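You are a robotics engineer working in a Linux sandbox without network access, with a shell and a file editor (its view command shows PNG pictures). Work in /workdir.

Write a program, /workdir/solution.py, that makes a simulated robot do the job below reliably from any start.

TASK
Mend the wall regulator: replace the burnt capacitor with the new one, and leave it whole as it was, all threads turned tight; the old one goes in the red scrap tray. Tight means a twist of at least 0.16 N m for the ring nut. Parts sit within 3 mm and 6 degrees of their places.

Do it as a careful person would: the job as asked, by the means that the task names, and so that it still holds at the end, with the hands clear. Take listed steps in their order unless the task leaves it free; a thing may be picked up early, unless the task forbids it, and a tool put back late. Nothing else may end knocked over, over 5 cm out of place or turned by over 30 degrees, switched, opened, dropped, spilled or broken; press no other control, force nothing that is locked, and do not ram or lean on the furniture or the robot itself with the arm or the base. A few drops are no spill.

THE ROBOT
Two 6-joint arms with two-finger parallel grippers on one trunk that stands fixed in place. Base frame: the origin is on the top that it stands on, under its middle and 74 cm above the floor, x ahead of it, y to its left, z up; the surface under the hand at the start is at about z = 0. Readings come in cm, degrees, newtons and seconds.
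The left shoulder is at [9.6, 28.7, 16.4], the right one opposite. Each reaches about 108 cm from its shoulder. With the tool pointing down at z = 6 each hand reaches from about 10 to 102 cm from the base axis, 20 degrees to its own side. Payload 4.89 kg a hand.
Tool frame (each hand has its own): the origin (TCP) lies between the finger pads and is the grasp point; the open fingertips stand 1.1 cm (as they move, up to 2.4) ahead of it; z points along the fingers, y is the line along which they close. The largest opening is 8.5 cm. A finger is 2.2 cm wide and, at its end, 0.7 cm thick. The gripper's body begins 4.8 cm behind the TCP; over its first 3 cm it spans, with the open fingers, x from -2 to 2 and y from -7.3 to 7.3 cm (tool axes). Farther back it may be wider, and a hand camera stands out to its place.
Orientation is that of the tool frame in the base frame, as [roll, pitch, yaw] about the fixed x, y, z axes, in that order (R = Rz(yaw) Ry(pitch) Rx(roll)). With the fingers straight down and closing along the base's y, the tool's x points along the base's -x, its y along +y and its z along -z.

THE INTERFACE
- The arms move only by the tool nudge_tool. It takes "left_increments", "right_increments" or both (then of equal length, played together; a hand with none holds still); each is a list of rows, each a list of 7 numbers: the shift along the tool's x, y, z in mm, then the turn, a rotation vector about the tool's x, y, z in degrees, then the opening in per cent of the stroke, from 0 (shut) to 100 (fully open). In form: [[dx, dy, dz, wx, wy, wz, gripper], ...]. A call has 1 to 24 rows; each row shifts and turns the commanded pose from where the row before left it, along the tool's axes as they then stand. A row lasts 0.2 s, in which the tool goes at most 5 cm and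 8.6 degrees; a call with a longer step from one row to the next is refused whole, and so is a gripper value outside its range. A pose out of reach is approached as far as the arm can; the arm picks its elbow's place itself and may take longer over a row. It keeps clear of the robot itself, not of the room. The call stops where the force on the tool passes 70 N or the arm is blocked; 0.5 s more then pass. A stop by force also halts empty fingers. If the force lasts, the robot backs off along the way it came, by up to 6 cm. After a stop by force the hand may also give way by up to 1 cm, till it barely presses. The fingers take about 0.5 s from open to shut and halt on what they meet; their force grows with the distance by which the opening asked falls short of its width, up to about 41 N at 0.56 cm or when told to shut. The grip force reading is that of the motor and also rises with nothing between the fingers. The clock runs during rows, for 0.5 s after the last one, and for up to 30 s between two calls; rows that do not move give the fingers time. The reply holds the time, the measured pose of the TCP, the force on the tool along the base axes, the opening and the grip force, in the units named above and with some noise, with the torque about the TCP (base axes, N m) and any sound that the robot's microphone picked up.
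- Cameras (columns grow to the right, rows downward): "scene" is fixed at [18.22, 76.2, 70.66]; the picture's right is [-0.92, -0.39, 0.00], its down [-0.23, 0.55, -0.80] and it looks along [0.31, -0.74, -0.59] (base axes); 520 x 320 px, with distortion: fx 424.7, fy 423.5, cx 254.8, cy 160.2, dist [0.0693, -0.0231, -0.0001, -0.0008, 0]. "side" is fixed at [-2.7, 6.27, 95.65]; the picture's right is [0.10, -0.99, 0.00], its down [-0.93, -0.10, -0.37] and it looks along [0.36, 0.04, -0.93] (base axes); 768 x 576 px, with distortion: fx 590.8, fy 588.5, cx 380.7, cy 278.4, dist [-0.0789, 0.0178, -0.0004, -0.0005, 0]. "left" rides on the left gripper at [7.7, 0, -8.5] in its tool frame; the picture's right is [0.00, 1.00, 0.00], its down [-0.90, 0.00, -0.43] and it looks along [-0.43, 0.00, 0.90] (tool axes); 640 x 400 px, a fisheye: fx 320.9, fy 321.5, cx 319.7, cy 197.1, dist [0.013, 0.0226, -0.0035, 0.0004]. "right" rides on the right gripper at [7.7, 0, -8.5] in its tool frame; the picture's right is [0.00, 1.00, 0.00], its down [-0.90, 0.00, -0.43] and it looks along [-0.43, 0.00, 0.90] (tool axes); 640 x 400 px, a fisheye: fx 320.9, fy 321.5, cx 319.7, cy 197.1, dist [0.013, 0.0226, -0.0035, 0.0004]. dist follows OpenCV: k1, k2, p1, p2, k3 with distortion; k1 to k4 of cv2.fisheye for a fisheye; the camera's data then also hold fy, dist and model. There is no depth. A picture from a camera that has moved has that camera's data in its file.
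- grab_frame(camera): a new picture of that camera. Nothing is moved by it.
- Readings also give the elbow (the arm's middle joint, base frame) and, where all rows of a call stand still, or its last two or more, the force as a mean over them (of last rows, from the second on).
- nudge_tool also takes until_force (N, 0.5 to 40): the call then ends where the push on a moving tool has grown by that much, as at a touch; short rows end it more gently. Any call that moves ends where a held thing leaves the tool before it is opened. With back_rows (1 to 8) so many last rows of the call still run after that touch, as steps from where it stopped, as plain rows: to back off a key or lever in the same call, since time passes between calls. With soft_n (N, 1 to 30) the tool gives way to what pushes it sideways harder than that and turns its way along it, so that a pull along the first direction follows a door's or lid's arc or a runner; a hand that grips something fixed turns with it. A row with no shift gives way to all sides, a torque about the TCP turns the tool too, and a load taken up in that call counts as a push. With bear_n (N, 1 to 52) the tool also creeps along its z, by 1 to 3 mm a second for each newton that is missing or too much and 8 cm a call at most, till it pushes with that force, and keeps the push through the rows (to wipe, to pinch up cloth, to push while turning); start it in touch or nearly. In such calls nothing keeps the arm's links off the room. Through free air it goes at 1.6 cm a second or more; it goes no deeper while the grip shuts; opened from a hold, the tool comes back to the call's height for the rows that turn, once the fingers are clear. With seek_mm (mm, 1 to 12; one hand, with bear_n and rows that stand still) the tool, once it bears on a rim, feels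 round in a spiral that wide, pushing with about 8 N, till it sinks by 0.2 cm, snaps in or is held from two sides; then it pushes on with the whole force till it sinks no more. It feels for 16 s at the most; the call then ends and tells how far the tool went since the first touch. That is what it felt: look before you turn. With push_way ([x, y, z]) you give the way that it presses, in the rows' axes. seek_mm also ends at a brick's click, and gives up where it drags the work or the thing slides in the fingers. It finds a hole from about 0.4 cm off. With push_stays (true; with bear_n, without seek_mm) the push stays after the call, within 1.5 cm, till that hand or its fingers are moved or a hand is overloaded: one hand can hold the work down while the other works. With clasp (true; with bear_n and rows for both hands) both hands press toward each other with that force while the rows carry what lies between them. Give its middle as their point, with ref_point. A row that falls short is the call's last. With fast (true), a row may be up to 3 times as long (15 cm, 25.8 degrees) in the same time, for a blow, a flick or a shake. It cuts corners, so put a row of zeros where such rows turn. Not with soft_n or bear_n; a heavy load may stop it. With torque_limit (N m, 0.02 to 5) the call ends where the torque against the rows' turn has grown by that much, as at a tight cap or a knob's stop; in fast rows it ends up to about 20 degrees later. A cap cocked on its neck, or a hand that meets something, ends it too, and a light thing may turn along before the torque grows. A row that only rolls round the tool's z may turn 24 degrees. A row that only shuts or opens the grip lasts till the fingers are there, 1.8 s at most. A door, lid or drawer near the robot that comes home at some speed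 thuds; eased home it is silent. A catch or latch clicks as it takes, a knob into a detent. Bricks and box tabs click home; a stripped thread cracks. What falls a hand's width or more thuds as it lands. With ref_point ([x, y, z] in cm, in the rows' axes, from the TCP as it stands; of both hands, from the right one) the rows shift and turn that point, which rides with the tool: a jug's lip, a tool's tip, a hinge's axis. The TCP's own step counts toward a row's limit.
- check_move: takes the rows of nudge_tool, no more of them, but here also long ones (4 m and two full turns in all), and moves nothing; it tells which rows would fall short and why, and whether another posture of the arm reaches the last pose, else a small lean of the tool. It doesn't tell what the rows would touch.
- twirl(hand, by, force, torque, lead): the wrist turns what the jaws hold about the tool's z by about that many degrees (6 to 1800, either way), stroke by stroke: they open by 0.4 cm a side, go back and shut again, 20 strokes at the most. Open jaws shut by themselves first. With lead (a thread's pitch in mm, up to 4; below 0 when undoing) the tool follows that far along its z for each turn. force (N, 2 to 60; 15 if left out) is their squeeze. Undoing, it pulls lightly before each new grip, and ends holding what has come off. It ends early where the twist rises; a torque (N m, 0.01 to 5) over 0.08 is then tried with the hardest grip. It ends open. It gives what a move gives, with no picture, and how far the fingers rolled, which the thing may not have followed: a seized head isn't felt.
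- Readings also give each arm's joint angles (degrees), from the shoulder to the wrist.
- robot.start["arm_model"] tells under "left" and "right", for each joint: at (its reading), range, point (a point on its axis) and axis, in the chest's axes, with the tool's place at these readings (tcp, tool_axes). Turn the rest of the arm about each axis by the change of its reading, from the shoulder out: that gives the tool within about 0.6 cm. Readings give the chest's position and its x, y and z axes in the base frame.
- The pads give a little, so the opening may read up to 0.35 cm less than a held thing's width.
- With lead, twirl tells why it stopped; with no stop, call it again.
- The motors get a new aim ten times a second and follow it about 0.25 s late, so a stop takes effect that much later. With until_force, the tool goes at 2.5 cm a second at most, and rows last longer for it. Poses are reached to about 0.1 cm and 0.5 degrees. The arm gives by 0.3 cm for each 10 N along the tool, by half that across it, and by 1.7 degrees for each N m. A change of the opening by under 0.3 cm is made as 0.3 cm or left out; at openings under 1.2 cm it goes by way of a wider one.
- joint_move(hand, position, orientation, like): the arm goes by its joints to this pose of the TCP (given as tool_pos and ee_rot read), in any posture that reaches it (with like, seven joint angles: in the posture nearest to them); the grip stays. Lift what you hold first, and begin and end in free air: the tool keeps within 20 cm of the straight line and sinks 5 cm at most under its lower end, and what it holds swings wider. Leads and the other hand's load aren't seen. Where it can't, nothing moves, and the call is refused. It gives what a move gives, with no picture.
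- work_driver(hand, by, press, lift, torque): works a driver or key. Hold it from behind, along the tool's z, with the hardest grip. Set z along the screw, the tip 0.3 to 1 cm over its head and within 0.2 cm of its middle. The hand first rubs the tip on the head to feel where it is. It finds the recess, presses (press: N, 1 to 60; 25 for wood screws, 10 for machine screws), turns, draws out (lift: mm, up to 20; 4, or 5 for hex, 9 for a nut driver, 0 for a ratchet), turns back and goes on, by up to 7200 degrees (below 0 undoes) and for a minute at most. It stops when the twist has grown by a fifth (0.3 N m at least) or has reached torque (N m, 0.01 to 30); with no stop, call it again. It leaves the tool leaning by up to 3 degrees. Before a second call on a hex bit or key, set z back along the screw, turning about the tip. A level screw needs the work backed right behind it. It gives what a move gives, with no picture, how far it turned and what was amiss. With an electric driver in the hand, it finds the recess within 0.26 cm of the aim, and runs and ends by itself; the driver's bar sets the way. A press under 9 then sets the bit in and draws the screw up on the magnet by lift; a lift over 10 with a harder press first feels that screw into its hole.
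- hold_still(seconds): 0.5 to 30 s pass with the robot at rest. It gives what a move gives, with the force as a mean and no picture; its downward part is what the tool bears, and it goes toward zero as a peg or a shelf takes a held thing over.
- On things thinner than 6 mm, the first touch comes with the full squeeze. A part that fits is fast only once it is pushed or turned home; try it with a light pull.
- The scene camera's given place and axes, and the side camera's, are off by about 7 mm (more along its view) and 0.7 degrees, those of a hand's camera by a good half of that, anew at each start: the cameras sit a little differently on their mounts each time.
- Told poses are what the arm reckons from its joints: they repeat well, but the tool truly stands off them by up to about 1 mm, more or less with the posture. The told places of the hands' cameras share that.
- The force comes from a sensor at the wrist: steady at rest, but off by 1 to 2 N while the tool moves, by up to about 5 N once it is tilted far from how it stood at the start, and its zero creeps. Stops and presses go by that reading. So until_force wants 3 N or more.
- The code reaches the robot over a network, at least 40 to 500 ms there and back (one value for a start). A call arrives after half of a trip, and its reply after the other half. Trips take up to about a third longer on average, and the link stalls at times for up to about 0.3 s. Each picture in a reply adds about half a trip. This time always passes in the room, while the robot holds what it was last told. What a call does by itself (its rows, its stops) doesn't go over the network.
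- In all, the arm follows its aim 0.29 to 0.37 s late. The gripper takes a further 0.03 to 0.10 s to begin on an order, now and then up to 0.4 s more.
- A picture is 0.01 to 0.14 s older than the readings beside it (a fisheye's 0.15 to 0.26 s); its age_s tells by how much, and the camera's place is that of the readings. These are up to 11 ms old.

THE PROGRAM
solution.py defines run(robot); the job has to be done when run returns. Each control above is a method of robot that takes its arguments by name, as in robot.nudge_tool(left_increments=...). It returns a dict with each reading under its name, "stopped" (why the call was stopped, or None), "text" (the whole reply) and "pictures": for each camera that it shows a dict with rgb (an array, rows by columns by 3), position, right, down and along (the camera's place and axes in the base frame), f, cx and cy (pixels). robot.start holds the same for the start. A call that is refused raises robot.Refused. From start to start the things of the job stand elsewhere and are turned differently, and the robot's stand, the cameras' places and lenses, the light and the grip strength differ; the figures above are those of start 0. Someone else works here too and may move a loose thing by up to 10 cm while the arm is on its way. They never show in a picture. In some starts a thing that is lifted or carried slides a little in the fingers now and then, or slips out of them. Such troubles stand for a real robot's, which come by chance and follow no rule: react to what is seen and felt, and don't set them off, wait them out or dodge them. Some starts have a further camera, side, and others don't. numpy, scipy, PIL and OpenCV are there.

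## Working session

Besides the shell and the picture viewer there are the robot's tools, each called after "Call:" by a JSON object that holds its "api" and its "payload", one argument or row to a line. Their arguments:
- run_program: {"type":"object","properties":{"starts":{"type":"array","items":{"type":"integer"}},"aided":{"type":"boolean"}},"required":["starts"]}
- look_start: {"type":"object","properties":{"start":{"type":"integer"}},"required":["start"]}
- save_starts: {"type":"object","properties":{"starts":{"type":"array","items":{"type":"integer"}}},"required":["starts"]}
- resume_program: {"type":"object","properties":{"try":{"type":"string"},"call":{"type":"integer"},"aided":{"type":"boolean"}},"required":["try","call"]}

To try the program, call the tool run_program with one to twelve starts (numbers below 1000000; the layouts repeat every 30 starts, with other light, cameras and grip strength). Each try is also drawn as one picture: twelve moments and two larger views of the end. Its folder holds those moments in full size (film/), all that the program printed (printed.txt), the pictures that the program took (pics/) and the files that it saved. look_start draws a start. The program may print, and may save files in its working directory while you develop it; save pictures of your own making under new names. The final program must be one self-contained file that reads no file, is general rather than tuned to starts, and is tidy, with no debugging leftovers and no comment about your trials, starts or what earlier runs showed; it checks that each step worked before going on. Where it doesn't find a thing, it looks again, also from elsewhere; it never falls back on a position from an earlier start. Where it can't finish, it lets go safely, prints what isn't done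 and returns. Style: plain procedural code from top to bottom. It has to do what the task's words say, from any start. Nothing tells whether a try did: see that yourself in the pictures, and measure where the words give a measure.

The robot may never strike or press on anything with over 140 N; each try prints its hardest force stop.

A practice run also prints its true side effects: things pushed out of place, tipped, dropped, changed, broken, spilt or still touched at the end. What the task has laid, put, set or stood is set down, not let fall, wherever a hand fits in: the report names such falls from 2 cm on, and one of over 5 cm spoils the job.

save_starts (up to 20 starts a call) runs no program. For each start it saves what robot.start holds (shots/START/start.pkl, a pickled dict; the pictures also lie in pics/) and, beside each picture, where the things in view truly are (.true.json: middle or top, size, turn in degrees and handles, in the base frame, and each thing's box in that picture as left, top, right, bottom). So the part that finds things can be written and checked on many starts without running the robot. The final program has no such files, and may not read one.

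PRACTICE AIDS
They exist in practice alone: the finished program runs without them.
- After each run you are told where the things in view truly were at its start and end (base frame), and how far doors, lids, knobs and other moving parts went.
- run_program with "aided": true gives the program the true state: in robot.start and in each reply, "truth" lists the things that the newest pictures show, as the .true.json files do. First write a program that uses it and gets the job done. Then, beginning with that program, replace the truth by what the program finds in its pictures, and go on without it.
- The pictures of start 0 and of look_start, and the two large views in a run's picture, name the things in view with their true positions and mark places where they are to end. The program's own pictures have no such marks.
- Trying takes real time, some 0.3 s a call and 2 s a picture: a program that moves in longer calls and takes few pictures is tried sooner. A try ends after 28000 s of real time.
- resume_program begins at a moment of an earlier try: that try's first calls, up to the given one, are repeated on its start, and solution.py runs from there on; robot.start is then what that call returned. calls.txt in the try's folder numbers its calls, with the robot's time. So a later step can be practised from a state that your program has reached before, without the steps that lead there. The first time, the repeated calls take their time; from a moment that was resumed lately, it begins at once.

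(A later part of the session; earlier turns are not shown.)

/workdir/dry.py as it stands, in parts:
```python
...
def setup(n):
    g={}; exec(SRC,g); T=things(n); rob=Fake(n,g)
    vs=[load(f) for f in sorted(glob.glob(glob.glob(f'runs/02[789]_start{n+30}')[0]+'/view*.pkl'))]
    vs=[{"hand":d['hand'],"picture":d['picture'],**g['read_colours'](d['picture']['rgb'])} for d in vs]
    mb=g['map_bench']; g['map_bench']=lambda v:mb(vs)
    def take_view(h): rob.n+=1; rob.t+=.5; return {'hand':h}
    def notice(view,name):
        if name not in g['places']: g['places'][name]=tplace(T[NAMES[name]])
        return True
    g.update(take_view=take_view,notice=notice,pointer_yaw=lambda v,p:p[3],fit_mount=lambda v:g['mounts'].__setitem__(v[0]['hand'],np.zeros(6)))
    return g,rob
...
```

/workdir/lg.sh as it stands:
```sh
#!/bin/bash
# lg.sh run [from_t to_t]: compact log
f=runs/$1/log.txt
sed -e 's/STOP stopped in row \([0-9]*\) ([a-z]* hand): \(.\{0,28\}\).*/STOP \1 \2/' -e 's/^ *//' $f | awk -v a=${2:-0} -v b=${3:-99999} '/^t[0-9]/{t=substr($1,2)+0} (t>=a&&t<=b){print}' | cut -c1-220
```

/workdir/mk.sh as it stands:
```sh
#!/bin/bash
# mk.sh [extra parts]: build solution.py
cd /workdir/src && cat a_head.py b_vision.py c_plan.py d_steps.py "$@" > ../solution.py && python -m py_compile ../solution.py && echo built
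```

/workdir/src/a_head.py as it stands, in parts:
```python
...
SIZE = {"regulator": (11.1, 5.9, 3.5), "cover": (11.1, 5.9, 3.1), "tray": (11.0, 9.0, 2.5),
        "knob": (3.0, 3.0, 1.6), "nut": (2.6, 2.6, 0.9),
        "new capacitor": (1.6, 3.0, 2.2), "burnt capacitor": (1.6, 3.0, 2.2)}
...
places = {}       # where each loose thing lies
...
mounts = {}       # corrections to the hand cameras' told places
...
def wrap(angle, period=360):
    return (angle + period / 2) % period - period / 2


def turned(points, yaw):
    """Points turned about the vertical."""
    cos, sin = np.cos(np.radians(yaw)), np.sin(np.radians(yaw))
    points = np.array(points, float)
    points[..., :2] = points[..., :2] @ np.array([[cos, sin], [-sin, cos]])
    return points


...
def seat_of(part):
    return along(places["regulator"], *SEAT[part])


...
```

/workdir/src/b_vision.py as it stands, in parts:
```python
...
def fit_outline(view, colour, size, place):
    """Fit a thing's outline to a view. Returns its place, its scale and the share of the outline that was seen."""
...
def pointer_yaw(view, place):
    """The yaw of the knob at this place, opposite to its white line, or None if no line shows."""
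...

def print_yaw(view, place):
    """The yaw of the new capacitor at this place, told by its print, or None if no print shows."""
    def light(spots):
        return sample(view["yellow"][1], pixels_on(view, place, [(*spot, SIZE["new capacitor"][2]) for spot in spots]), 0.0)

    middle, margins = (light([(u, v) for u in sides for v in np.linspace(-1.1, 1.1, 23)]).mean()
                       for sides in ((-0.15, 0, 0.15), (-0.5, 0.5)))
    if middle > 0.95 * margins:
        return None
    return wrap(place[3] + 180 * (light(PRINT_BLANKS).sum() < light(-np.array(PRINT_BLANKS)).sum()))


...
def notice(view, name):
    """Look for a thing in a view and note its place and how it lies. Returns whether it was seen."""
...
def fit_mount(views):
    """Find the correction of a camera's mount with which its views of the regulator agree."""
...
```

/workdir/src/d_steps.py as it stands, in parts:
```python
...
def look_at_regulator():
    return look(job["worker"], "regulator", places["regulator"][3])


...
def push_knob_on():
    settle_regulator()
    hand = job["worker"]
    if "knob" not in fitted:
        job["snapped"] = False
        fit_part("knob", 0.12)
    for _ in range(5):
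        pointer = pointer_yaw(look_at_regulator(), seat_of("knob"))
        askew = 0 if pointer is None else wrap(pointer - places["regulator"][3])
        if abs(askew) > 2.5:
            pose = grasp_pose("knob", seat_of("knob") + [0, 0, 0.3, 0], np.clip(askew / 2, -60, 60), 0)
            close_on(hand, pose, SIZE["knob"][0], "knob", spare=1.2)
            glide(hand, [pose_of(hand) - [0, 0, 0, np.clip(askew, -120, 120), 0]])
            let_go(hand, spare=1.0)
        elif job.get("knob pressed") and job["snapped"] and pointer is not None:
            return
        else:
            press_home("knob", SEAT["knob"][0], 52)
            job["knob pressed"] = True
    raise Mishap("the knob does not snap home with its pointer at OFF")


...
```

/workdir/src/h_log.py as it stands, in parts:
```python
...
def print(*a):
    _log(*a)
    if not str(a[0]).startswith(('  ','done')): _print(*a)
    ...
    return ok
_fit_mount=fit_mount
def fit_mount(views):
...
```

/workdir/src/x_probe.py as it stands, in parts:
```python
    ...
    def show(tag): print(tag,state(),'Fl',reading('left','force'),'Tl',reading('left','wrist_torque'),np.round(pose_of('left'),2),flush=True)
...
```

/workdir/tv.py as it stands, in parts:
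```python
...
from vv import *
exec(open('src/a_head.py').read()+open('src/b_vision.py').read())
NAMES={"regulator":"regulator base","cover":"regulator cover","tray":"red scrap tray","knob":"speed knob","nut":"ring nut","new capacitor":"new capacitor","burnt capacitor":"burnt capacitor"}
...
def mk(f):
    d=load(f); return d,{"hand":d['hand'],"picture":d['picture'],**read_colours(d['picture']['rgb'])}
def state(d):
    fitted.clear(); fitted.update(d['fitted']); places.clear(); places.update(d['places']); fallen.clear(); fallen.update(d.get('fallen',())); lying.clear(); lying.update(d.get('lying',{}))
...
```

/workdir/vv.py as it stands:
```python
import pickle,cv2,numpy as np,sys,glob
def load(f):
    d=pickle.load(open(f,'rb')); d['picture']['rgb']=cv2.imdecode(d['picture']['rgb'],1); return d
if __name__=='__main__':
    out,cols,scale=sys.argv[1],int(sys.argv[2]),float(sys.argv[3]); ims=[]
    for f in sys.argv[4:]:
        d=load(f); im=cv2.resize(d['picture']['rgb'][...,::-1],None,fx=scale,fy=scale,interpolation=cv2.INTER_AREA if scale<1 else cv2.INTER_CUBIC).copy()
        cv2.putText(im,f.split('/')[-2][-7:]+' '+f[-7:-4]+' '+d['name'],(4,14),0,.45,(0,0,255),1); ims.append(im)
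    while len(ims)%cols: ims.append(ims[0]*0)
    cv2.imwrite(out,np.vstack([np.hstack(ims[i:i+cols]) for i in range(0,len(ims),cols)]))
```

```bash
cd /workdir && ./lg.sh 030_start62 | grep -v -e 'wind<undo' -e 'regrip_nut<undo' -e 'view_from' -e 'travel' -e 'rest<' -e 'let_go' | cut -c1-200
```

```text
t3 r glide<survey<attempt n10 [45.91, -28.58, 46.05, 180.1, -0.0] F [0.4, -0.6, -0.3] Tz 0.0 w 8.53 0.1  
t6 l glide<survey<attempt n10 [45.94, 28.57, 46.08, 180.0, -0.1] F [0.2, -0.3, 0.3] Tz -0.01 w 8.53 0.2  
view 1 regulator [32.18, 12.23, 0.0, -105.58]  
view 1 tray [16.46, 9.23, 0.0, 79.09]  
view 1 new capacitor [30.76, -3.04, 0.0, -43.84]  
done: find the things
view 3 regulator [32.3, 12.58, 0.0, -105.89]  
mount {'right': [0.01, -0.03, -0.23, -0.72, -0.05, -0.01]} [  32.36   12.76    0.   -105.85]
view 8 regulator [32.36, 12.75, 0.0, -105.89]  
t61 l feel_down<close_on<steady n8 [32.01, 11.66, 2.63, 74.28, 37.9] F [-0.3, -1.0, -0.6] Tz 0.01 w 7.51 0.2  
t63 l set_jaws<close_on<steady n1 [32.03, 11.68, 2.68, 74.32, 37.9] F [-0.5, -1.1, -1.2] Tz 0.0 w 5.88 36.4  
t69 r feel_down<close_on<take n3 [31.5, 9.81, 7.34, 254.13, 20.0] F [1.1, 0.0, -0.6] Tz 0.08 w 4.21 0.1  
t71 r set_jaws<close_on<take n1 [31.51, 9.8, 7.38, 254.13, 20.0] F [0.9, -1.0, -0.6] Tz 0.05 w 2.99 36.6  
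t75 r glide<pull_knob<attempt n15 [31.56, 9.78, 10.39, 254.1, 20.1] F [0.9, 0.2, -0.7] Tz 0.05 w 2.99 36.9  ['heard: pop']
t76 r glide<carry<set_down n1 [31.61, 9.72, 11.23, 254.1, 20.1] F [0.2, -0.4, -1.1] Tz 0.03 w 2.99 36.6  
t79 r glide<carry<set_down n8 [25.83, 1.91, 9.19, 254.1, 20.1] F [0.9, 0.2, -0.3] Tz 0.06 w 2.99 37.2  
t84 r feel_down<set_down<park n13 [25.83, 1.92, 2.77, 254.13, 19.9] F [0.6, 0.0, 0.7] Tz 0.05 w 2.99 36.5 STOP 13 the force on the tool change
done: pull the knob off
t89 l set_jaws<steady<undo_nut n1 [32.02, 11.67, 2.67, 74.22, 37.9] F [-0.1, -0.5, -1.3] Tz 0.02 w 7.28 0.0  
t92 l feel_down<steady<undo_nut n5 [33.33, 16.19, 2.73, 74.22, 37.9] F [-0.5, -1.0, -1.6] Tz 0.03 w 7.28 0.1  
t94 l set_jaws<steady<undo_nut n1 [33.36, 16.23, 2.75, 74.28, 37.9] F [-0.9, -1.9, -0.9] Tz -0.01 w 5.88 37.2  
t96 l steady<undo_nut<attempt n3 [33.37, 16.23, 2.74, 74.28, 37.9] F [-3.0, -1.9, 10.1] Tz -0.05 w 5.88 36.4  
view 9 regulator [32.34, 12.72, 0.0, -106.14]  
t106 r feel_down<close_on<undo_nut n5 [31.75, 10.59, 6.24, 169.8, -0.1] F [0.6, -0.4, 0.4] Tz 0.02 w 3.8 0.1  
t108 r set_jaws<close_on<undo_nut n1 [31.77, 10.63, 6.28, 169.8, -0.1] F [1.1, 2.4, 0.4] Tz 0.07 w 2.55 36.9  
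t191 r glide<undo_nut<attempt n10 [31.83, 10.54, 8.62, 337.7, -0.0] F [0.7, 0.1, -0.8] Tz -0.01 w 2.6 37.2  
t192 r glide<carry<set_down n1 [31.93, 10.48, 9.48, 337.7, -0.0] F [0.3, -0.3, -0.3] Tz 0.0 w 2.6 36.8  
t195 r glide<carry<set_down n9 [38.02, 2.44, 3.6, 337.7, -0.1] F [0.1, -0.5, -0.7] Tz 0.01 w 2.6 36.7  
t198 r feel_down<set_down<park n7 [38.01, 2.45, 2.71, 337.7, -0.1] F [0.4, -0.2, 0.8] Tz 0.01 w 2.6 36.7 STOP 7 the force on the tool change
done: undo the ring nut
view 10 regulator [32.35, 12.74, 0.0, -105.92]  
t220 r feel_down<close_on<take n7 [32.31, 12.73, 3.83, 254.1, -0.2] F [0.3, 0.5, -0.1] Tz 0.02 w 7.93 0.0  
t223 r set_jaws<close_on<take n1 [32.33, 12.74, 3.9, 254.1, -0.1] F [0.1, 0.1, -0.1] Tz 0.0 w 5.88 36.9  
t226 r glide<carry<set_down n4 [32.36, 12.73, 9.89, 254.1, -0.1] F [-0.4, -0.3, -1.3] Tz -0.01 w 5.88 36.2  
t231 r glide<carry<set_down n16 [36.55, -7.99, 6.43, 254.1, -0.1] F [-0.3, 0.1, -1.1] Tz 0.0 w 5.88 36.4  
t233 r feel_down<set_down<park n9 [36.59, -7.93, 4.21, 254.1, -0.2] F [-0.6, 0.0, -0.1] Tz 0.0 w 5.88 36.5 STOP 5 the force on the tool change
done: lift the cover off
view 11 tray [16.79, 9.84, 0.0, 79.22]  
view 12 regulator [32.27, 12.72, 0.0, -105.65]  
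t252 r feel_down<close_on<take n7 [32.89, 14.8, 4.36, 254.1, 0.3] F [0.2, -0.1, 0.4] Tz 0.0 w 4.16 0.0  
t254 r set_jaws<close_on<take n1 [32.89, 14.82, 4.37, 254.1, 0.3] F [-0.1, -0.3, 2.9] Tz 0.01 w 2.99 37.0  
t257 r glide<carry<set_down n4 [32.85, 14.79, 9.91, 254.1, 0.3] F [0.0, -0.4, -0.3] Tz -0.01 w 2.99 36.8  
t261 r glide<carry<set_down n13 [16.78, 9.86, 6.68, 169.4, 0.4] F [-0.3, -0.2, 0.2] Tz 0.0 w 2.99 36.5  
t264 r feel_down<set_down<scrap_burnt_capacitor n10 [16.77, 9.86, 3.96, 169.5, 0.3] F [-0.1, -0.2, 1.0] Tz 0.01 w 2.99 36.6 STOP 9 the force on the tool change
view 13 tray [16.85, 9.82, 0.0, 79.17]  
view 13 burnt capacitor [16.76, 9.84, 0.4, 169.43]  
done: put the burnt capacitor in the tray
view 14 regulator [32.26, 12.75, 0.0, -105.65]  
view 15 new capacitor [30.94, -2.39, 0.0, -43.75]  
t287 r feel_down<close_on<take n7 [30.98, -2.38, 3.47, 226.0, -0.2] F [0.6, -0.4, -0.2] Tz 0.01 w 3.64 0.1  
t288 r set_jaws<close_on<take n1 [30.98, -2.39, 3.48, 226.0, -0.2] F [0.0, -0.2, 0.2] Tz 0.0 w 1.61 36.4  
t291 r glide<carry<insert n3 [30.96, -2.44, 7.33, 226.0, -0.2] F [-0.2, -0.1, -0.1] Tz -0.01 w 1.61 36.4  
t295 r glide<carry<insert n15 [32.83, 14.94, 9.87, 164.2, -0.2] F [-0.2, -0.7, 0.0] Tz 0.0 w 1.61 37.2  
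t300 r feel_down<insert<fit_part n16 [32.88, 14.87, 4.3, 164.3, -0.3] F [0.4, -0.5, 0.1] Tz 0.01 w 1.61 37.1 STOP 16 the force on the tool change
t305 r set_jaws<press_home<seat_new_capacitor n1 [32.84, 14.84, 10.47, 164.3, 0.2] F [-0.3, -0.2, -0.8] Tz -0.01 w 0.0 29.9  
t311 r feel_down<press_home<seat_new_capacitor n13 [32.86, 14.86, 5.46, 164.3, 0.2] F [0.5, -0.8, 0.5] Tz 0.01 w 0.0 30.1 STOP 12 the force on the tool change
t314 r press_home<seat_new_capacitor<attempt n8 [32.89, 14.89, 5.44, 164.3, 0.2] F [-1.8, -3.3, 20.2] Tz 0.01 w 0.0 27.2  
t315 r glide<press_home<seat_new_capacitor n3 [32.85, 14.86, 9.65, 164.3, -0.0] F [0.0, -0.7, -1.1] Tz -0.01 w 0.0 29.8  
done: seat the new capacitor
view 16 regulator [32.27, 12.76, 0.0, -105.66]  
view 17 cover [36.55, -7.93, 0.0, -106.07]  
t332 r feel_down<close_on<take n8 [36.57, -7.96, 3.47, 253.8, -0.1] F [-0.8, -0.1, 0.0] Tz 0.0 w 7.93 0.1  
t334 r set_jaws<close_on<take n1 [36.6, -7.96, 3.52, 253.8, -0.2] F [0.1, 0.1, -0.8] Tz 0.0 w 5.88 36.6  
t336 r glide<carry<insert n1 [36.64, -8.03, 4.44, 253.8, -0.1] F [-0.1, -0.3, -1.0] Tz -0.01 w 5.88 36.8  
t340 r glide<carry<insert n17 [32.26, 12.73, 9.79, 254.3, 0.0] F [0.3, -0.9, -0.8] Tz 0.01 w 5.88 36.3  
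t345 r feel_down<insert<fit_part n16 [32.29, 12.72, 3.94, 254.3, 0.0] F [-0.1, 0.0, 0.1] Tz 0.02 w 5.88 36.5 STOP 16 the force on the tool change
t350 r set_jaws<press_home<put_cover_on n1 [32.3, 12.71, 10.48, 254.3, 0.0] F [0.1, -1.0, -0.7] Tz -0.01 w 0.0 27.5  
t356 r feel_down<press_home<put_cover_on n12 [32.51, 13.79, 5.95, 254.3, 0.0] F [-0.4, -0.3, 0.9] Tz 0.01 w 0.0 26.8 STOP 12 the force on the tool change
t358 r press_home<put_cover_on<attempt n8 [32.54, 13.83, 5.92, 254.3, 0.2] F [-0.9, -1.4, 13.6] Tz 0.0 w 0.0 27.4  
t360 r glide<press_home<put_cover_on n3 [32.57, 13.66, 9.88, 254.3, -0.3] F [0.4, -0.4, -0.4] Tz -0.01 w 0.0 27.1  
done: put the cover on
view 18 regulator [32.28, 12.77, 0.0, -105.84]  
t376 l feel_down<close_on<steady n8 [33.29, 16.29, 2.58, 74.1, 37.8] F [-0.1, -1.2, -1.3] Tz -0.03 w 7.49 0.2  
t378 l set_jaws<close_on<steady n1 [33.3, 16.3, 2.63, 74.16, 37.8] F [-0.5, -0.6, -0.7] Tz 0.02 w 5.88 36.7  
t379 l steady<tighten_nut<attempt n3 [33.32, 16.3, 2.62, 74.16, 37.8] F [-2.8, -1.1, 10.4] Tz 0.01 w 5.88 36.5  
view 19 regulator [32.34, 12.77, 0.0, -105.74]  
view 20 nut [37.93, 2.42, 0.0, -106.3]  
t396 r feel_down<close_on<take n8 [37.91, 2.36, 2.57, 283.8, 0.2] F [0.3, -0.9, 0.2] Tz 0.0 w 4.63 0.1  
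t398 r set_jaws<close_on<take n1 [37.91, 2.36, 2.6, 283.8, -0.2] F [0.3, -1.0, -0.1] Tz 0.0 w 2.6 36.6  
t400 r glide<carry<insert n1 [37.93, 2.38, 3.64, 283.8, -0.5] F [-0.2, -0.7, -0.7] Tz -0.01 w 2.6 36.6  
t403 r glide<carry<insert n9 [31.73, 10.71, 8.99, 338.3, -0.1] F [0.1, -0.5, -0.3] Tz -0.01 w 2.52 37.0  
t406 r feel_down<insert<start_nut n12 [31.76, 10.67, 6.98, 338.2, -0.1] F [0.6, -0.5, 0.9] Tz 0.0 w 2.52 37.3 STOP 12 the force on the tool change
t409 r wind<tighten_nut<attempt n7 [31.75, 10.7, 6.93, 170.2, 0.3] F [-0.5, -0.4, 0.6] Tz 0.02 w 2.52 37.4  
t413 r regrip_nut<tighten_nut<attempt n11 [31.75, 10.69, 6.96, 338.2, -0.2] F [-1.2, -0.5, 0.4] Tz 0.03 w 2.6 36.2  
t416 r wind<tighten_nut<attempt n7 [31.75, 10.69, 6.89, 170.4, 0.1] F [-0.7, -1.2, 0.8] Tz 0.02 w 2.6 36.4  
t420 r regrip_nut<tighten_nut<attempt n10 [31.74, 10.7, 6.9, 338.3, -0.2] F [0.3, -0.4, -0.5] Tz 0.01 w 2.52 36.2  
t423 r wind<tighten_nut<attempt n7 [31.78, 10.68, 6.82, 170.3, -0.0] F [0.6, -0.9, 0.1] Tz -0.03 w 2.52 37.4  
t427 r regrip_nut<tighten_nut<attempt n10 [31.76, 10.68, 6.84, 338.2, -0.1] F [-0.5, -0.8, 0.7] Tz 0.0 w 2.55 36.7  
t430 r wind<tighten_nut<attempt n7 [31.79, 10.68, 6.78, 170.0, 0.0] F [-0.2, -0.5, 0.8] Tz -0.01 w 2.55 37.0  
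t434 r regrip_nut<tighten_nut<attempt n11 [31.77, 10.67, 6.82, 338.5, -0.0] F [1.1, 1.5, 0.5] Tz -0.01 w 2.6 36.7  
t436 r wind<tighten_nut<attempt n7 [31.8, 10.66, 6.77, 170.2, -0.0] F [0.4, -0.3, 2.7] Tz 0.02 w 2.6 36.5  
t440 r regrip_nut<tighten_nut<attempt n11 [31.79, 10.66, 6.73, 338.7, -0.1] F [0.3, 1.0, 0.2] Tz 0.0 w 2.52 37.1  
t443 r wind<tighten_nut<attempt n7 [31.72, 10.68, 6.66, 170.6, -0.0] F [0.3, -0.3, 0.4] Tz -0.01 w 2.52 37.2  
t447 r regrip_nut<tighten_nut<attempt n10 [31.73, 10.69, 6.68, 338.2, 0.0] F [0.9, -0.5, 0.0] Tz 0.01 w 2.6 36.9  
t450 r wind<tighten_nut<attempt n7 [31.79, 10.65, 6.59, 170.1, -0.1] F [0.3, -1.9, 2.5] Tz 0.01 w 2.6 37.4  
t454 r regrip_nut<tighten_nut<attempt n11 [31.77, 10.65, 6.57, 338.4, -0.3] F [0.4, -1.1, 0.6] Tz 0.01 w 2.55 37.0  
t456 r wind<tighten_nut<attempt n7 [31.77, 10.63, 6.52, 170.3, 0.1] F [-0.4, -0.6, 0.3] Tz -0.01 w 2.55 37.1  
t460 r regrip_nut<tighten_nut<attempt n10 [31.78, 10.64, 6.52, 338.2, 0.0] F [0.0, -0.7, 0.2] Tz 0.02 w 2.55 36.0  
t463 r wind<tighten_nut<attempt n7 [31.75, 10.64, 6.43, 170.2, 0.2] F [-0.6, -0.7, -0.2] Tz 0.02 w 2.55 36.4  
t467 r regrip_nut<tighten_nut<attempt n11 [31.74, 10.65, 6.43, 338.4, -0.1] F [0.2, -1.0, 0.8] Tz 0.01 w 2.6 37.1  
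t470 r wind<tighten_nut<attempt n7 [31.77, 10.67, 6.36, 170.3, 0.1] F [-0.1, -0.9, 1.5] Tz 0.0 w 2.55 37.0  
t474 r regrip_nut<tighten_nut<attempt n10 [31.77, 10.68, 6.34, 338.1, -0.0] F [0.0, -0.5, -0.1] Tz 0.02 w 2.52 36.6  
t476 r wind<tighten_nut<attempt n7 [31.74, 10.69, 6.3, 170.2, 0.1] F [-0.4, -1.7, 0.4] Tz 0.03 w 2.52 37.4  
t480 r regrip_nut<tighten_nut<attempt n11 [31.74, 10.69, 6.31, 338.4, 0.1] F [0.4, -0.9, -0.1] Tz 0.0 w 2.6 36.6  
t483 r regrip_nut<tighten_nut<attempt n4 [31.75, 10.7, 6.32, 338.4, 0.1] F [0.6, -0.2, 0.4] Tz 0.0 w 2.6 36.3  
t492 r twirl rolled 168.0 raised 0.06 [31.78, 10.68, 6.26, 170.4, -0.1] F [0.0, -0.9, 0.6] Tz 0.0 w 3.87 0.1  ['fingers rolled: 168.0', 'strokes: 2']
t493 l set_jaws<steady<tighten_nut n1 [33.31, 16.25, 2.4, 74.1, 37.9] F [-0.6, -0.9, -1.6] Tz 0.01 w 7.28 0.1  
t495 l feel_down<steady<tighten_nut n1 [33.32, 16.25, 2.5, 74.18, 38.3] F [-0.4, -1.1, -1.8] Tz -0.02 w 7.28 0.0  
t497 l set_jaws<steady<tighten_nut n1 [33.34, 16.25, 2.53, 74.14, 38.3] F [-0.4, -1.1, -1.2] Tz 0.0 w 5.88 36.7  
t498 l steady<tighten_nut<attempt n3 [33.34, 16.24, 2.52, 74.14, 38.4] F [-1.3, 0.9, 9.2] Tz -0.01 w 5.88 36.4  
t502 r regrip_nut<tighten_nut<attempt n10 [31.77, 10.64, 6.17, 337.9, -0.3] F [0.3, -1.1, 0.4] Tz 0.02 w 2.52 36.7  
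t519 r twirl rolled 123.0 raised 0.01 [31.77, 10.64, 6.12, 245.5, 0.2] F [-0.1, -0.5, -0.5] Tz 0.0 w 3.85 0.1 STOP the twist at the wrist rose to the torque asked for ['fingers rolled: 123.0', 'stroke
t521 l set_jaws<steady<tighten_nut n1 [33.29, 16.17, 2.22, 74.24, 38.4] F [-0.5, -0.9, -1.2] Tz 0.01 w 7.28 0.1  
t522 l feel_down<steady<tighten_nut n1 [33.27, 16.3, 2.71, 74.26, 37.9] F [-1.0, -1.1, -1.9] Tz 0.04 w 7.28 0.1  
t524 l set_jaws<steady<tighten_nut n1 [33.3, 16.28, 2.74, 74.26, 37.9] F [-0.9, -0.9, -1.5] Tz 0.06 w 5.88 36.8  
t526 l steady<tighten_nut<attempt n3 [33.31, 16.29, 2.74, 74.26, 37.9] F [-3.3, -1.8, 9.7] Tz -0.01 w 5.88 36.7  
t529 r regrip_nut<tighten_nut<attempt n7 [31.77, 10.62, 6.2, 338.4, -0.1] F [-0.9, -1.8, 1.9] Tz -0.06 w 2.52 36.9  
t544 r twirl rolled 36.0 raised -0.01 [31.78, 10.6, 6.19, 329.8, -0.2] F [-0.2, -1.1, -0.5] Tz 0.0 w 3.85 0.1 STOP the twist at the wrist rose to the torque asked for ['fingers rolled: 36.0', 'strokes
t545 l set_jaws<steady<tighten_nut n1 [33.34, 16.32, 2.4, 74.36, 37.9] F [-0.4, -0.8, -0.9] Tz 0.01 w 7.28 0.1  
t547 l feel_down<steady<tighten_nut n1 [33.28, 16.23, 2.74, 74.36, 37.9] F [-0.1, -1.1, -1.7] Tz -0.03 w 7.28 0.1  
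t549 l set_jaws<steady<tighten_nut n1 [33.3, 16.24, 2.76, 74.16, 37.9] F [0.1, -0.7, -1.3] Tz -0.02 w 5.88 36.8  
t550 l steady<tighten_nut<attempt n3 [33.31, 16.24, 2.75, 74.06, 38.0] F [-2.8, -1.6, 9.6] Tz -0.06 w 5.88 36.0  
t553 r regrip_nut<tighten_nut<attempt n4 [31.78, 10.58, 6.2, 338.3, -0.3] F [-0.8, -1.9, 0.8] Tz -0.08 w 2.55 36.7  
t566 r twirl rolled 9.0 raised -0.01 [31.78, 10.57, 6.2, 315.8, -0.0] F [0.1, -0.1, 0.2] Tz 0.0 w 3.85 0.1 STOP the twist at the wrist rose to the torque asked for ['fingers rolled: 9.0', 'strokes: 2'
t567 l set_jaws<steady<tighten_nut n1 [33.29, 16.23, 2.47, 74.26, 38.0] F [-0.5, -1.2, -1.2] Tz 0.0 w 7.28 0.1  
t569 l feel_down<steady<tighten_nut n1 [33.3, 16.23, 2.47, 74.26, 37.9] F [-0.5, -1.1, -1.0] Tz 0.0 w 7.28 0.0  
t571 l set_jaws<steady<tighten_nut n1 [33.31, 16.16, 2.48, 74.25, 37.8] F [-0.2, -0.9, 1.8] Tz -0.01 w 5.88 36.2  
t573 l steady<tighten_nut<attempt n3 [33.31, 16.16, 2.47, 74.25, 37.8] F [-2.4, -1.2, 9.7] Tz -0.05 w 5.88 36.9  
t575 r regrip_nut<tighten_nut<attempt n4 [31.77, 10.57, 6.23, 338.4, -0.0] F [-0.7, -2.2, -0.5] Tz 0.18 w 2.55 36.8  
t588 r twirl rolled 0.0 raised -0.01 [31.75, 10.54, 6.22, 337.7, 0.2] F [0.4, -0.6, -0.2] Tz 0.0 w 3.85 0.1 STOP the twist at the wrist rose to the torque asked for ['fingers rolled: 0.0', 'strokes: 2
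done: tighten the ring nut
view 21 regulator [32.28, 12.65, 0.0, -105.34]  
view 22 knob [26.03, 2.74, 0.0, -105.96]  
t614 r feel_down<close_on<take n8 [26.07, 2.7, 2.63, 254.0, -0.0] F [-0.2, 0.5, 0.4] Tz 0.01 w 5.04 0.0  
t615 r set_jaws<close_on<take n1 [26.07, 2.71, 2.65, 254.0, -0.0] F [-0.4, 0.3, 0.1] Tz 0.01 w 2.99 36.7  
t617 r glide<carry<insert n1 [26.02, 2.71, 3.7, 254.0, -0.0] F [0.1, -0.7, -0.6] Tz 0.0 w 2.99 36.7  
t620 r glide<carry<insert n9 [31.67, 10.56, 9.02, 254.5, -0.2] F [0.0, -0.7, 0.0] Tz 0.0 w 2.99 36.9  
t623 r feel_down<insert<fit_part n11 [31.68, 10.5, 7.37, 254.5, -0.2] F [0.2, -1.0, 0.9] Tz 0.01 w 2.99 36.9 STOP 11 the force on the tool change
view 23 regulator [32.23, 12.62, 0.0, -105.71]  
t634 r feel_down<close_on<push_knob_on n3 [31.63, 10.47, 7.57, 256.3, -0.0] F [-0.5, -0.5, 0.2] Tz 0.0 w 4.24 0.0  
t636 r set_jaws<close_on<push_knob_on n1 [31.64, 10.47, 7.6, 256.3, 0.1] F [-0.3, -0.1, 1.1] Tz 0.0 w 2.99 37.0  
t637 r glide<push_knob_on<attempt n1 [31.63, 10.47, 7.6, 252.4, 0.1] F [-0.1, -0.4, 0.6] Tz 0.01 w 2.99 36.2  
view 24 regulator [32.22, 12.61, 0.0, -105.79]  
t646 r set_jaws<press_home<push_knob_on n1 [32.89, 15.02, 10.5, 254.1, 0.1] F [0.1, -0.3, -0.2] Tz 0.0 w 0.0 29.3  
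t650 r feel_down<press_home<push_knob_on n10 [31.61, 10.49, 8.73, 254.1, 0.1] F [-0.4, -0.6, 1.4] Tz 0.01 w 0.0 29.9 STOP 9 the force on the tool change
t653 r press_home<push_knob_on<attempt n8 [31.67, 10.55, 8.57, 254.1, 0.2] F [-9.2, -12.7, 54.0] Tz 0.01 w 0.0 26.7  ['heard: snap']
t654 r glide<press_home<push_knob_on n3 [31.61, 10.46, 10.49, 254.1, -0.4] F [-0.3, -0.5, -0.6] Tz -0.02 w 0.0 30.0  
view 25 regulator [32.24, 12.61, 0.0, -105.75]  
done: push the knob on
done: put the regulator back
view 26 tray [16.81, 9.82, 0.0, 79.13]  
view 26 burnt capacitor [16.75, 9.86, 0.4, 169.54]  
done: make sure of the scrap
done: draw the hands clear
real seconds 770 cpu 10
```

View /workdir/runs/030_start62/film.png

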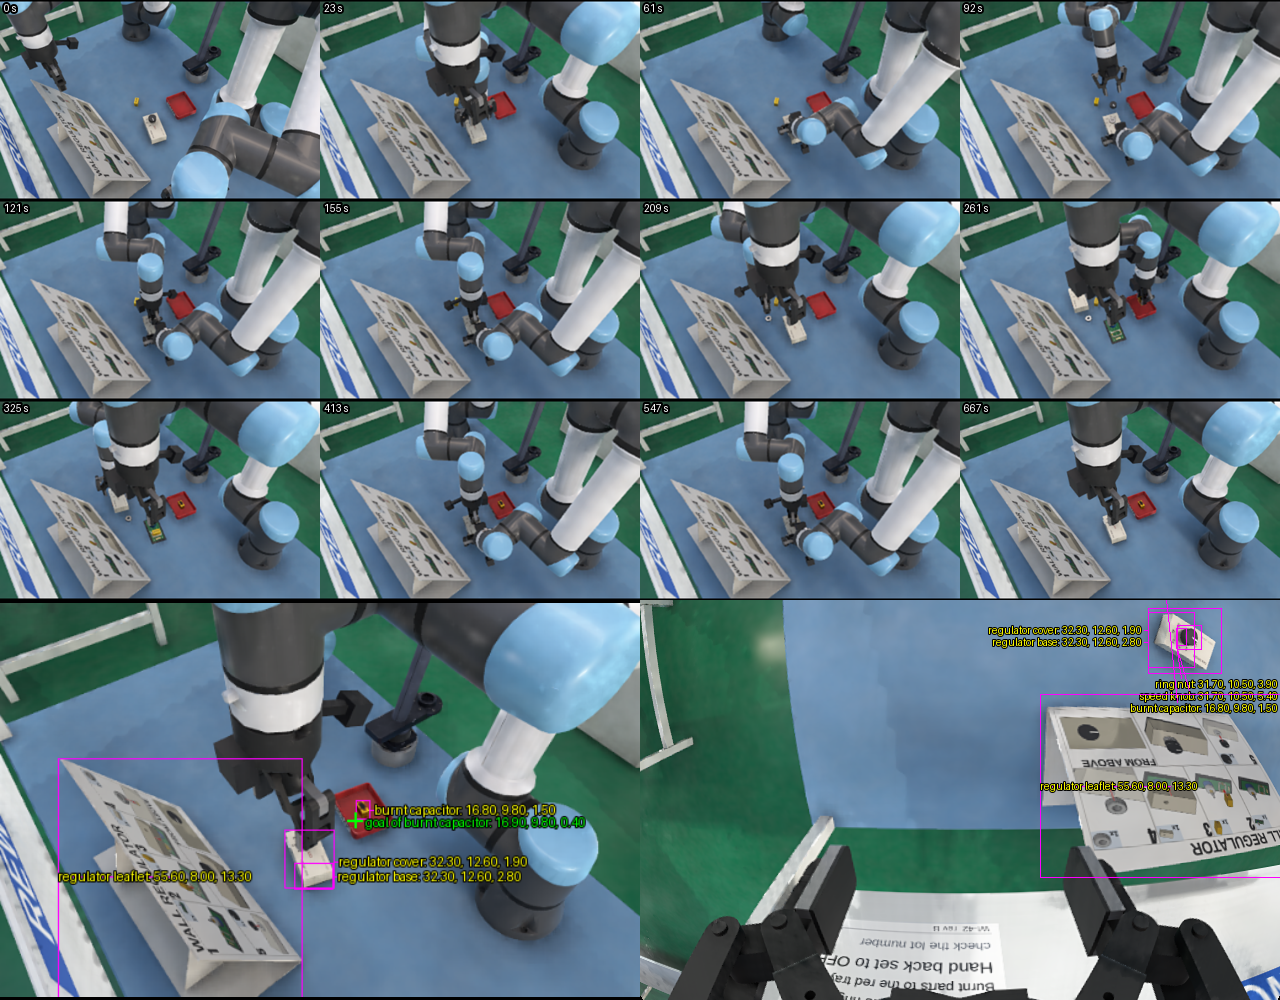

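```bash
cd /workdir && cat > tk.py <<'E'
from tv import *
for run in sys.argv[1:]:
    vs=[mk(f)+(f,) for f in sorted(glob.glob(run+'/view*.pkl'))]
    mounts.clear(); cal=[x for x in vs if x[0]['name']=='calib']
    state(cal[0][0]); fit_mount([v for d,v,f in cal])
    for d,v,f in vs:
        if d['name']=='regulator' and 'knob' in d['fitted'] and v['hand'] in mounts:
            state(d)
            if not notice(v,'regulator'): continue
            a=pointer_yaw(v,seat_of('knob')); pl,sc,su=fit_outline(v,'dark',SIZE['knob'],seat_of('knob')); b=pointer_yaw(v,pl)
            t=d['truth']; tr=wrap(t['speed knob']['yaw']-t['regulator base']['yaw']) if 'speed knob' in t else None
            print(f[5:],'seat',round(wrap(a-places['regulator'][3]),1),'fitted',round(wrap(b-places['regulator'][3]),1),'truth',tr,turned(pl[:2]-seat_of('knob')[:2],-pl[3]).round(2),round(sc,3),round(su,2))
E
python tk.py runs/030_start62 runs/020_start0 runs/020_start12 runs/022_start1 runs/022_start16 runs/022_start27; python vv.py v/t.png 2 1 runs/030_start62/view02[2-5].pkl
```

```text
030_start62/view008.pkl seat 0.5 fitted 0.2 truth None [ 0.02 -0.01] 1.0 0.93
030_start62/view023.pkl seat 3.8 fitted -0.3 truth None [-0.04 -0.06] 1.0 0.93
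030_start62/view024.pkl seat -0.2 fitted -3.8 truth None [ 0.   -0.06] 1.0 0.96
030_start62/view025.pkl seat -1.9 fitted -4.1 truth None [ 0.   -0.04] 1.0 0.93
020_start0/view024.pkl seat -2.0 fitted 0.2 truth 0.0 [-0.03  0.03] 1.0 0.96
022_start1/view003.pkl seat 0.4 fitted 0.1 truth 0.0 [0.02 0.  ] 1.0 0.93
022_start1/view027.pkl seat 1.8 fitted -0.8 truth 0.0 [-0.06 -0.06] 1.0 0.87
022_start1/view028.pkl seat 1.3 fitted -0.7 truth 0.0 [-0.   -0.04] 1.0 0.93
022_start16/view003.pkl seat 0.2 fitted -0.1 truth 0.0 [ 0.01 -0.  ] 1.0 0.96
022_start16/view023.pkl seat 1.9 fitted -1.0 truth 0.0 [-0.01 -0.05] 1.0 0.96
022_start16/view024.pkl seat 0.3 fitted -1.1 truth 0.0 [ 0.04 -0.01] 1.0 0.96
022_start27/view003.pkl seat 0.1 fitted 0.2 truth 0.0 [-0.01 -0.  ] 1.0 1.0
022_start27/view027.pkl seat 2.0 fitted -0.8 truth 0.0 [-0.02 -0.05] 1.0 0.96
022_start27/view028.pkl seat 1.5 fitted -0.8 truth 0.0 [ 0.03 -0.03] 1.0 0.96
```

View /workdir/v/t.png

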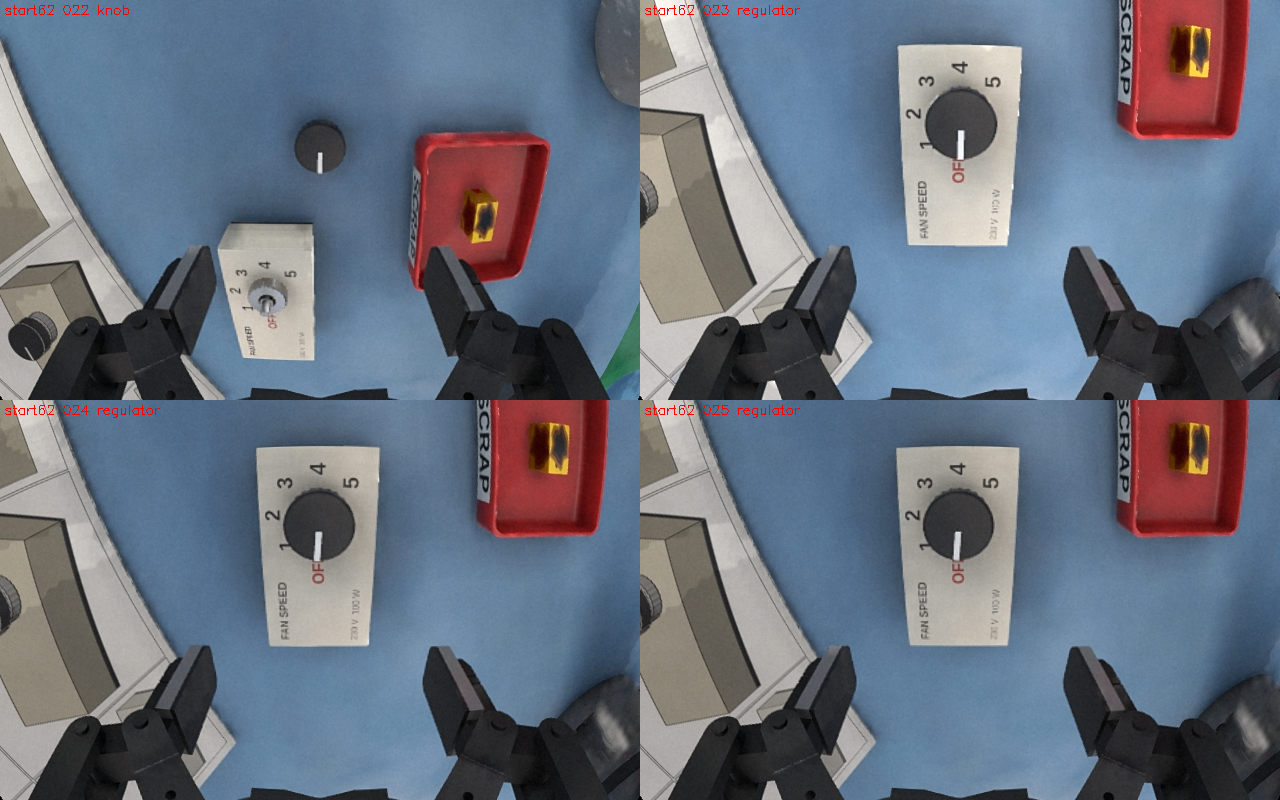

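```bash
cd /workdir && python - <<'E'
p='src/b_vision.py'; s=open(p).read()
s=s.replace('''def print_yaw(view, place):''','''def knob_skew(view):
    """By how much the knob on the regulator is turned from OFF, or None if it or its line does not show."""
    place, _, support = fit_outline(view, "dark", SIZE["knob"], seat_of("knob"))
    yaw = pointer_yaw(view, place) if support > 0.6 else None
    return None if yaw is None else wrap(yaw - places["regulator"][3])


def print_yaw(view, place):''')
open(p,'w').write(s)
p='src/d_steps.py'; s=open(p).read()
s=s.replace('''        pointer = pointer_yaw(look_at_regulator(), seat_of("knob"))
        askew = 0 if pointer is None else wrap(pointer - places["regulator"][3])
        if abs(askew) > 2.5:
''','''        askew = knob_skew(look_at_regulator())
        if askew is not None and abs(askew) > 2.5:
''').replace('and pointer is not None:','and askew is not None:')
open(p,'w').write(s)
p='dry.py'; s=open(p).read()
s=s.replace("pointer_yaw=lambda v,p:p[3]","knob_skew=lambda v:0")
open(p,'w').write(s)
p='src/h_log.py'; s=open(p).read()
s=s.replace("_fit_mount=fit_mount","_skew=knob_skew\ndef knob_skew(view):\n    a=_skew(view); print('   skew',a); return a\n_fit_mount=fit_mount")
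open(p,'w').write(s)
E
./mk.sh h_log.py; python dry.py 3 10 4 -v
```

```text
built
3 cpu 9 sim 559 pics 30 least 0.7  r:reg>[20,8,-120] r:kno>[12,-8,195] r:nut>[16,-16,240] r:cov>[34,-11,240] r:bur>[23,-5,-92] l:new(90,-20)>[23,-17,-120] r:new r:cov r:nut r:kno r:reg>[15,11,-159] 
10 cpu 9 sim 591 pics 30 least 0.6  l:reg(0,-20)>[20,12,-135] r:kno>[28,2,225] r:nut>[29,-5,225] r:cov>[24,-14,225] r:bur>[17,-4,102] l:new>[34,-17,-135] r:new r:cov r:nut r:kno l:reg(0,-20)>[14,19,-154] 
4 cpu 3 sim 531 pics 28 least -0.6 ('right', ['glide', 'rest', 'make_way_for', 'view_from'], array([ 32., -12.,  10., 240.,  38.])) r:reg>[23,4,60] l:kno>[28,14,60] l:nut>[34,10,60] l:cov>[32,24,60] l:bur>[31,-12,-90] l:new l:cov l:nut l:kno l:reg>[24,5,-15] 
```

Call:
{"api": "run_program", "payload": {
  "starts": [63,70,64,29]
}}

```text
start 63: the program ran to its end; ended at 670 s after 317 calls; force stops 0; side effects: none; picture: runs/031_start63/film.png
truly, at the start (base frame, cm): regulator base middle [14.8, 10.7, 2.8], turned -159.0 degrees; new capacitor middle [10.0, 18.5, 1.1], turned 75.0 degrees; regulator cover middle [14.8, 10.7, 1.9], turned -159.0 degrees; ring nut middle [12.7, 10.0, 3.9], turned -159.0 degrees; speed knob middle [12.7, 10.0, 5.4], turned -159.0 degrees; red scrap tray top [22.7, -5.0, 0.4], turned -92.0 degrees; regulator leaflet middle [41.3, 21.7, 13.3], turned -89.0 degrees; scrap tray middle [22.7, -5.0, 1.3], turned -92.0 degrees
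truly, at the end (base frame, cm): regulator base middle [14.5, 10.4, 2.8], turned -159.0 degrees; regulator cover middle [14.5, 10.4, 1.9], turned -159.0 degrees; ring nut middle [12.4, 9.6, 3.9], turned -91.0 degrees; speed knob middle [12.4, 9.6, 5.4], turned -160.0 degrees; burnt capacitor middle [22.7, -5.1, 1.5], turned 88.0 degrees; red scrap tray top [22.7, -5.0, 0.4], turned -92.0 degrees; regulator leaflet middle [41.3, 21.7, 13.3], turned -89.0 degrees
real seconds 822 cpu 23

start 70: the program ran to its end; ended at 679 s after 335 calls; force stops 0; side effects: none; picture: runs/031_start70/film.png
truly, at the start (base frame, cm): regulator base middle [14.5, 18.8, 2.8], turned -154.0 degrees; new capacitor middle [7.0, 9.0, 1.1], turned 158.0 degrees; regulator cover middle [14.5, 18.8, 1.9], turned -154.0 degrees; ring nut middle [12.5, 17.9, 3.9], turned -154.0 degrees; speed knob middle [12.5, 17.9, 5.4], turned -154.0 degrees; red scrap tray top [17.0, -3.8, 0.4], turned 102.0 degrees; regulator leaflet middle [45.5, 22.5, 13.3], turned -92.0 degrees; scrap tray middle [17.0, -3.8, 1.3], turned 102.0 degrees
truly, at the end (base frame, cm): regulator base middle [14.5, 18.8, 2.8], turned -155.0 degrees; regulator cover middle [14.6, 18.8, 1.9], turned -155.0 degrees; ring nut middle [12.5, 17.9, 3.9], turned -97.0 degrees; speed knob middle [12.5, 17.9, 5.4], turned -155.0 degrees; burnt capacitor middle [17.1, -3.9, 1.5], turned 102.0 degrees; red scrap tray top [17.0, -3.8, 0.4], turned 102.0 degrees; regulator leaflet middle [45.5, 22.5, 13.3], turned -92.0 degrees
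seat the new capacitor: the fingers did not close on the new capacitor
real seconds 837 cpu 22

start 64: the program ran to its end; ended at 574 s after 294 calls; force stops 0; side effects: none; picture: runs/031_start64/film.png
truly, at the start (base frame, cm): regulator base middle [23.5, 4.7, 2.8], turned -15.0 degrees; new capacitor middle [18.2, 12.6, 1.1], turned 131.0 degrees; regulator cover middle [23.5, 4.7, 1.9], turned -15.0 degrees; ring nut middle [25.6, 4.1, 3.9], turned -15.0 degrees; speed knob middle [25.6, 4.1, 5.4], turned -15.0 degrees; red scrap tray top [31.0, -12.0, 0.4], turned -90.0 degrees; regulator leaflet middle [53.0, 24.0, 13.3], turned -89.0 degrees; scrap tray middle [31.0, -12.0, 1.3], turned -90.0 degrees
truly, at the end (base frame, cm): regulator base middle [23.3, 4.3, 2.8], turned -14.0 degrees; new capacitor middle [21.2, 4.8, 1.9], turned -14.0 degrees; regulator cover middle [23.4, 4.3, 1.9], turned -15.0 degrees; ring nut middle [25.5, 3.7, 3.9], turned 49.0 degrees; speed knob middle [25.5, 3.7, 5.4], turned -14.0 degrees; burnt capacitor middle [31.0, -12.0, 1.5], turned 90.0 degrees; red scrap tray top [31.0, -12.0, 0.4], turned -90.0 degrees; regulator leaflet middle [53.0, 24.0, 13.3], turned -89.0 degrees
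real seconds 799 cpu 12

start 29: the program ran to its end; ended at 728 s after 282 calls; force stops 0; side effects: none; picture: runs/031_start29/film.png
truly, at the start (base frame, cm): regulator base middle [27.4, -1.1, 2.8], turned -83.0 degrees; new capacitor middle [33.3, 12.3, 1.1], turned 40.0 degrees; regulator cover middle [27.4, -1.1, 1.9], turned -83.0 degrees; ring nut middle [27.7, -3.3, 3.9], turned -83.0 degrees; speed knob middle [27.7, -3.3, 5.4], turned -83.0 degrees; red scrap tray top [13.1, -13.9, 0.4], turned 5.0 degrees; regulator leaflet middle [53.8, 14.2, 13.3], turned -84.0 degrees
truly, at the end (base frame, cm): regulator base middle [28.1, -1.0, 2.8], turned -84.0 degrees; new capacitor middle [27.9, 1.1, 1.9], turned -84.0 degrees; regulator cover middle [28.1, -1.1, 1.9], turned -84.0 degrees; ring nut middle [28.3, -3.2, 3.9], turned 152.0 degrees; speed knob middle [28.3, -3.2, 5.4], turned -84.0 degrees; burnt capacitor middle [13.2, -13.8, 1.5], turned 4.0 degrees; red scrap tray top [13.1, -13.9, 0.4], turned 5.0 degrees; regulator leaflet middle [53.8, 14.2, 13.3], turned -84.0 degrees
real seconds 1028 cpu 10
```

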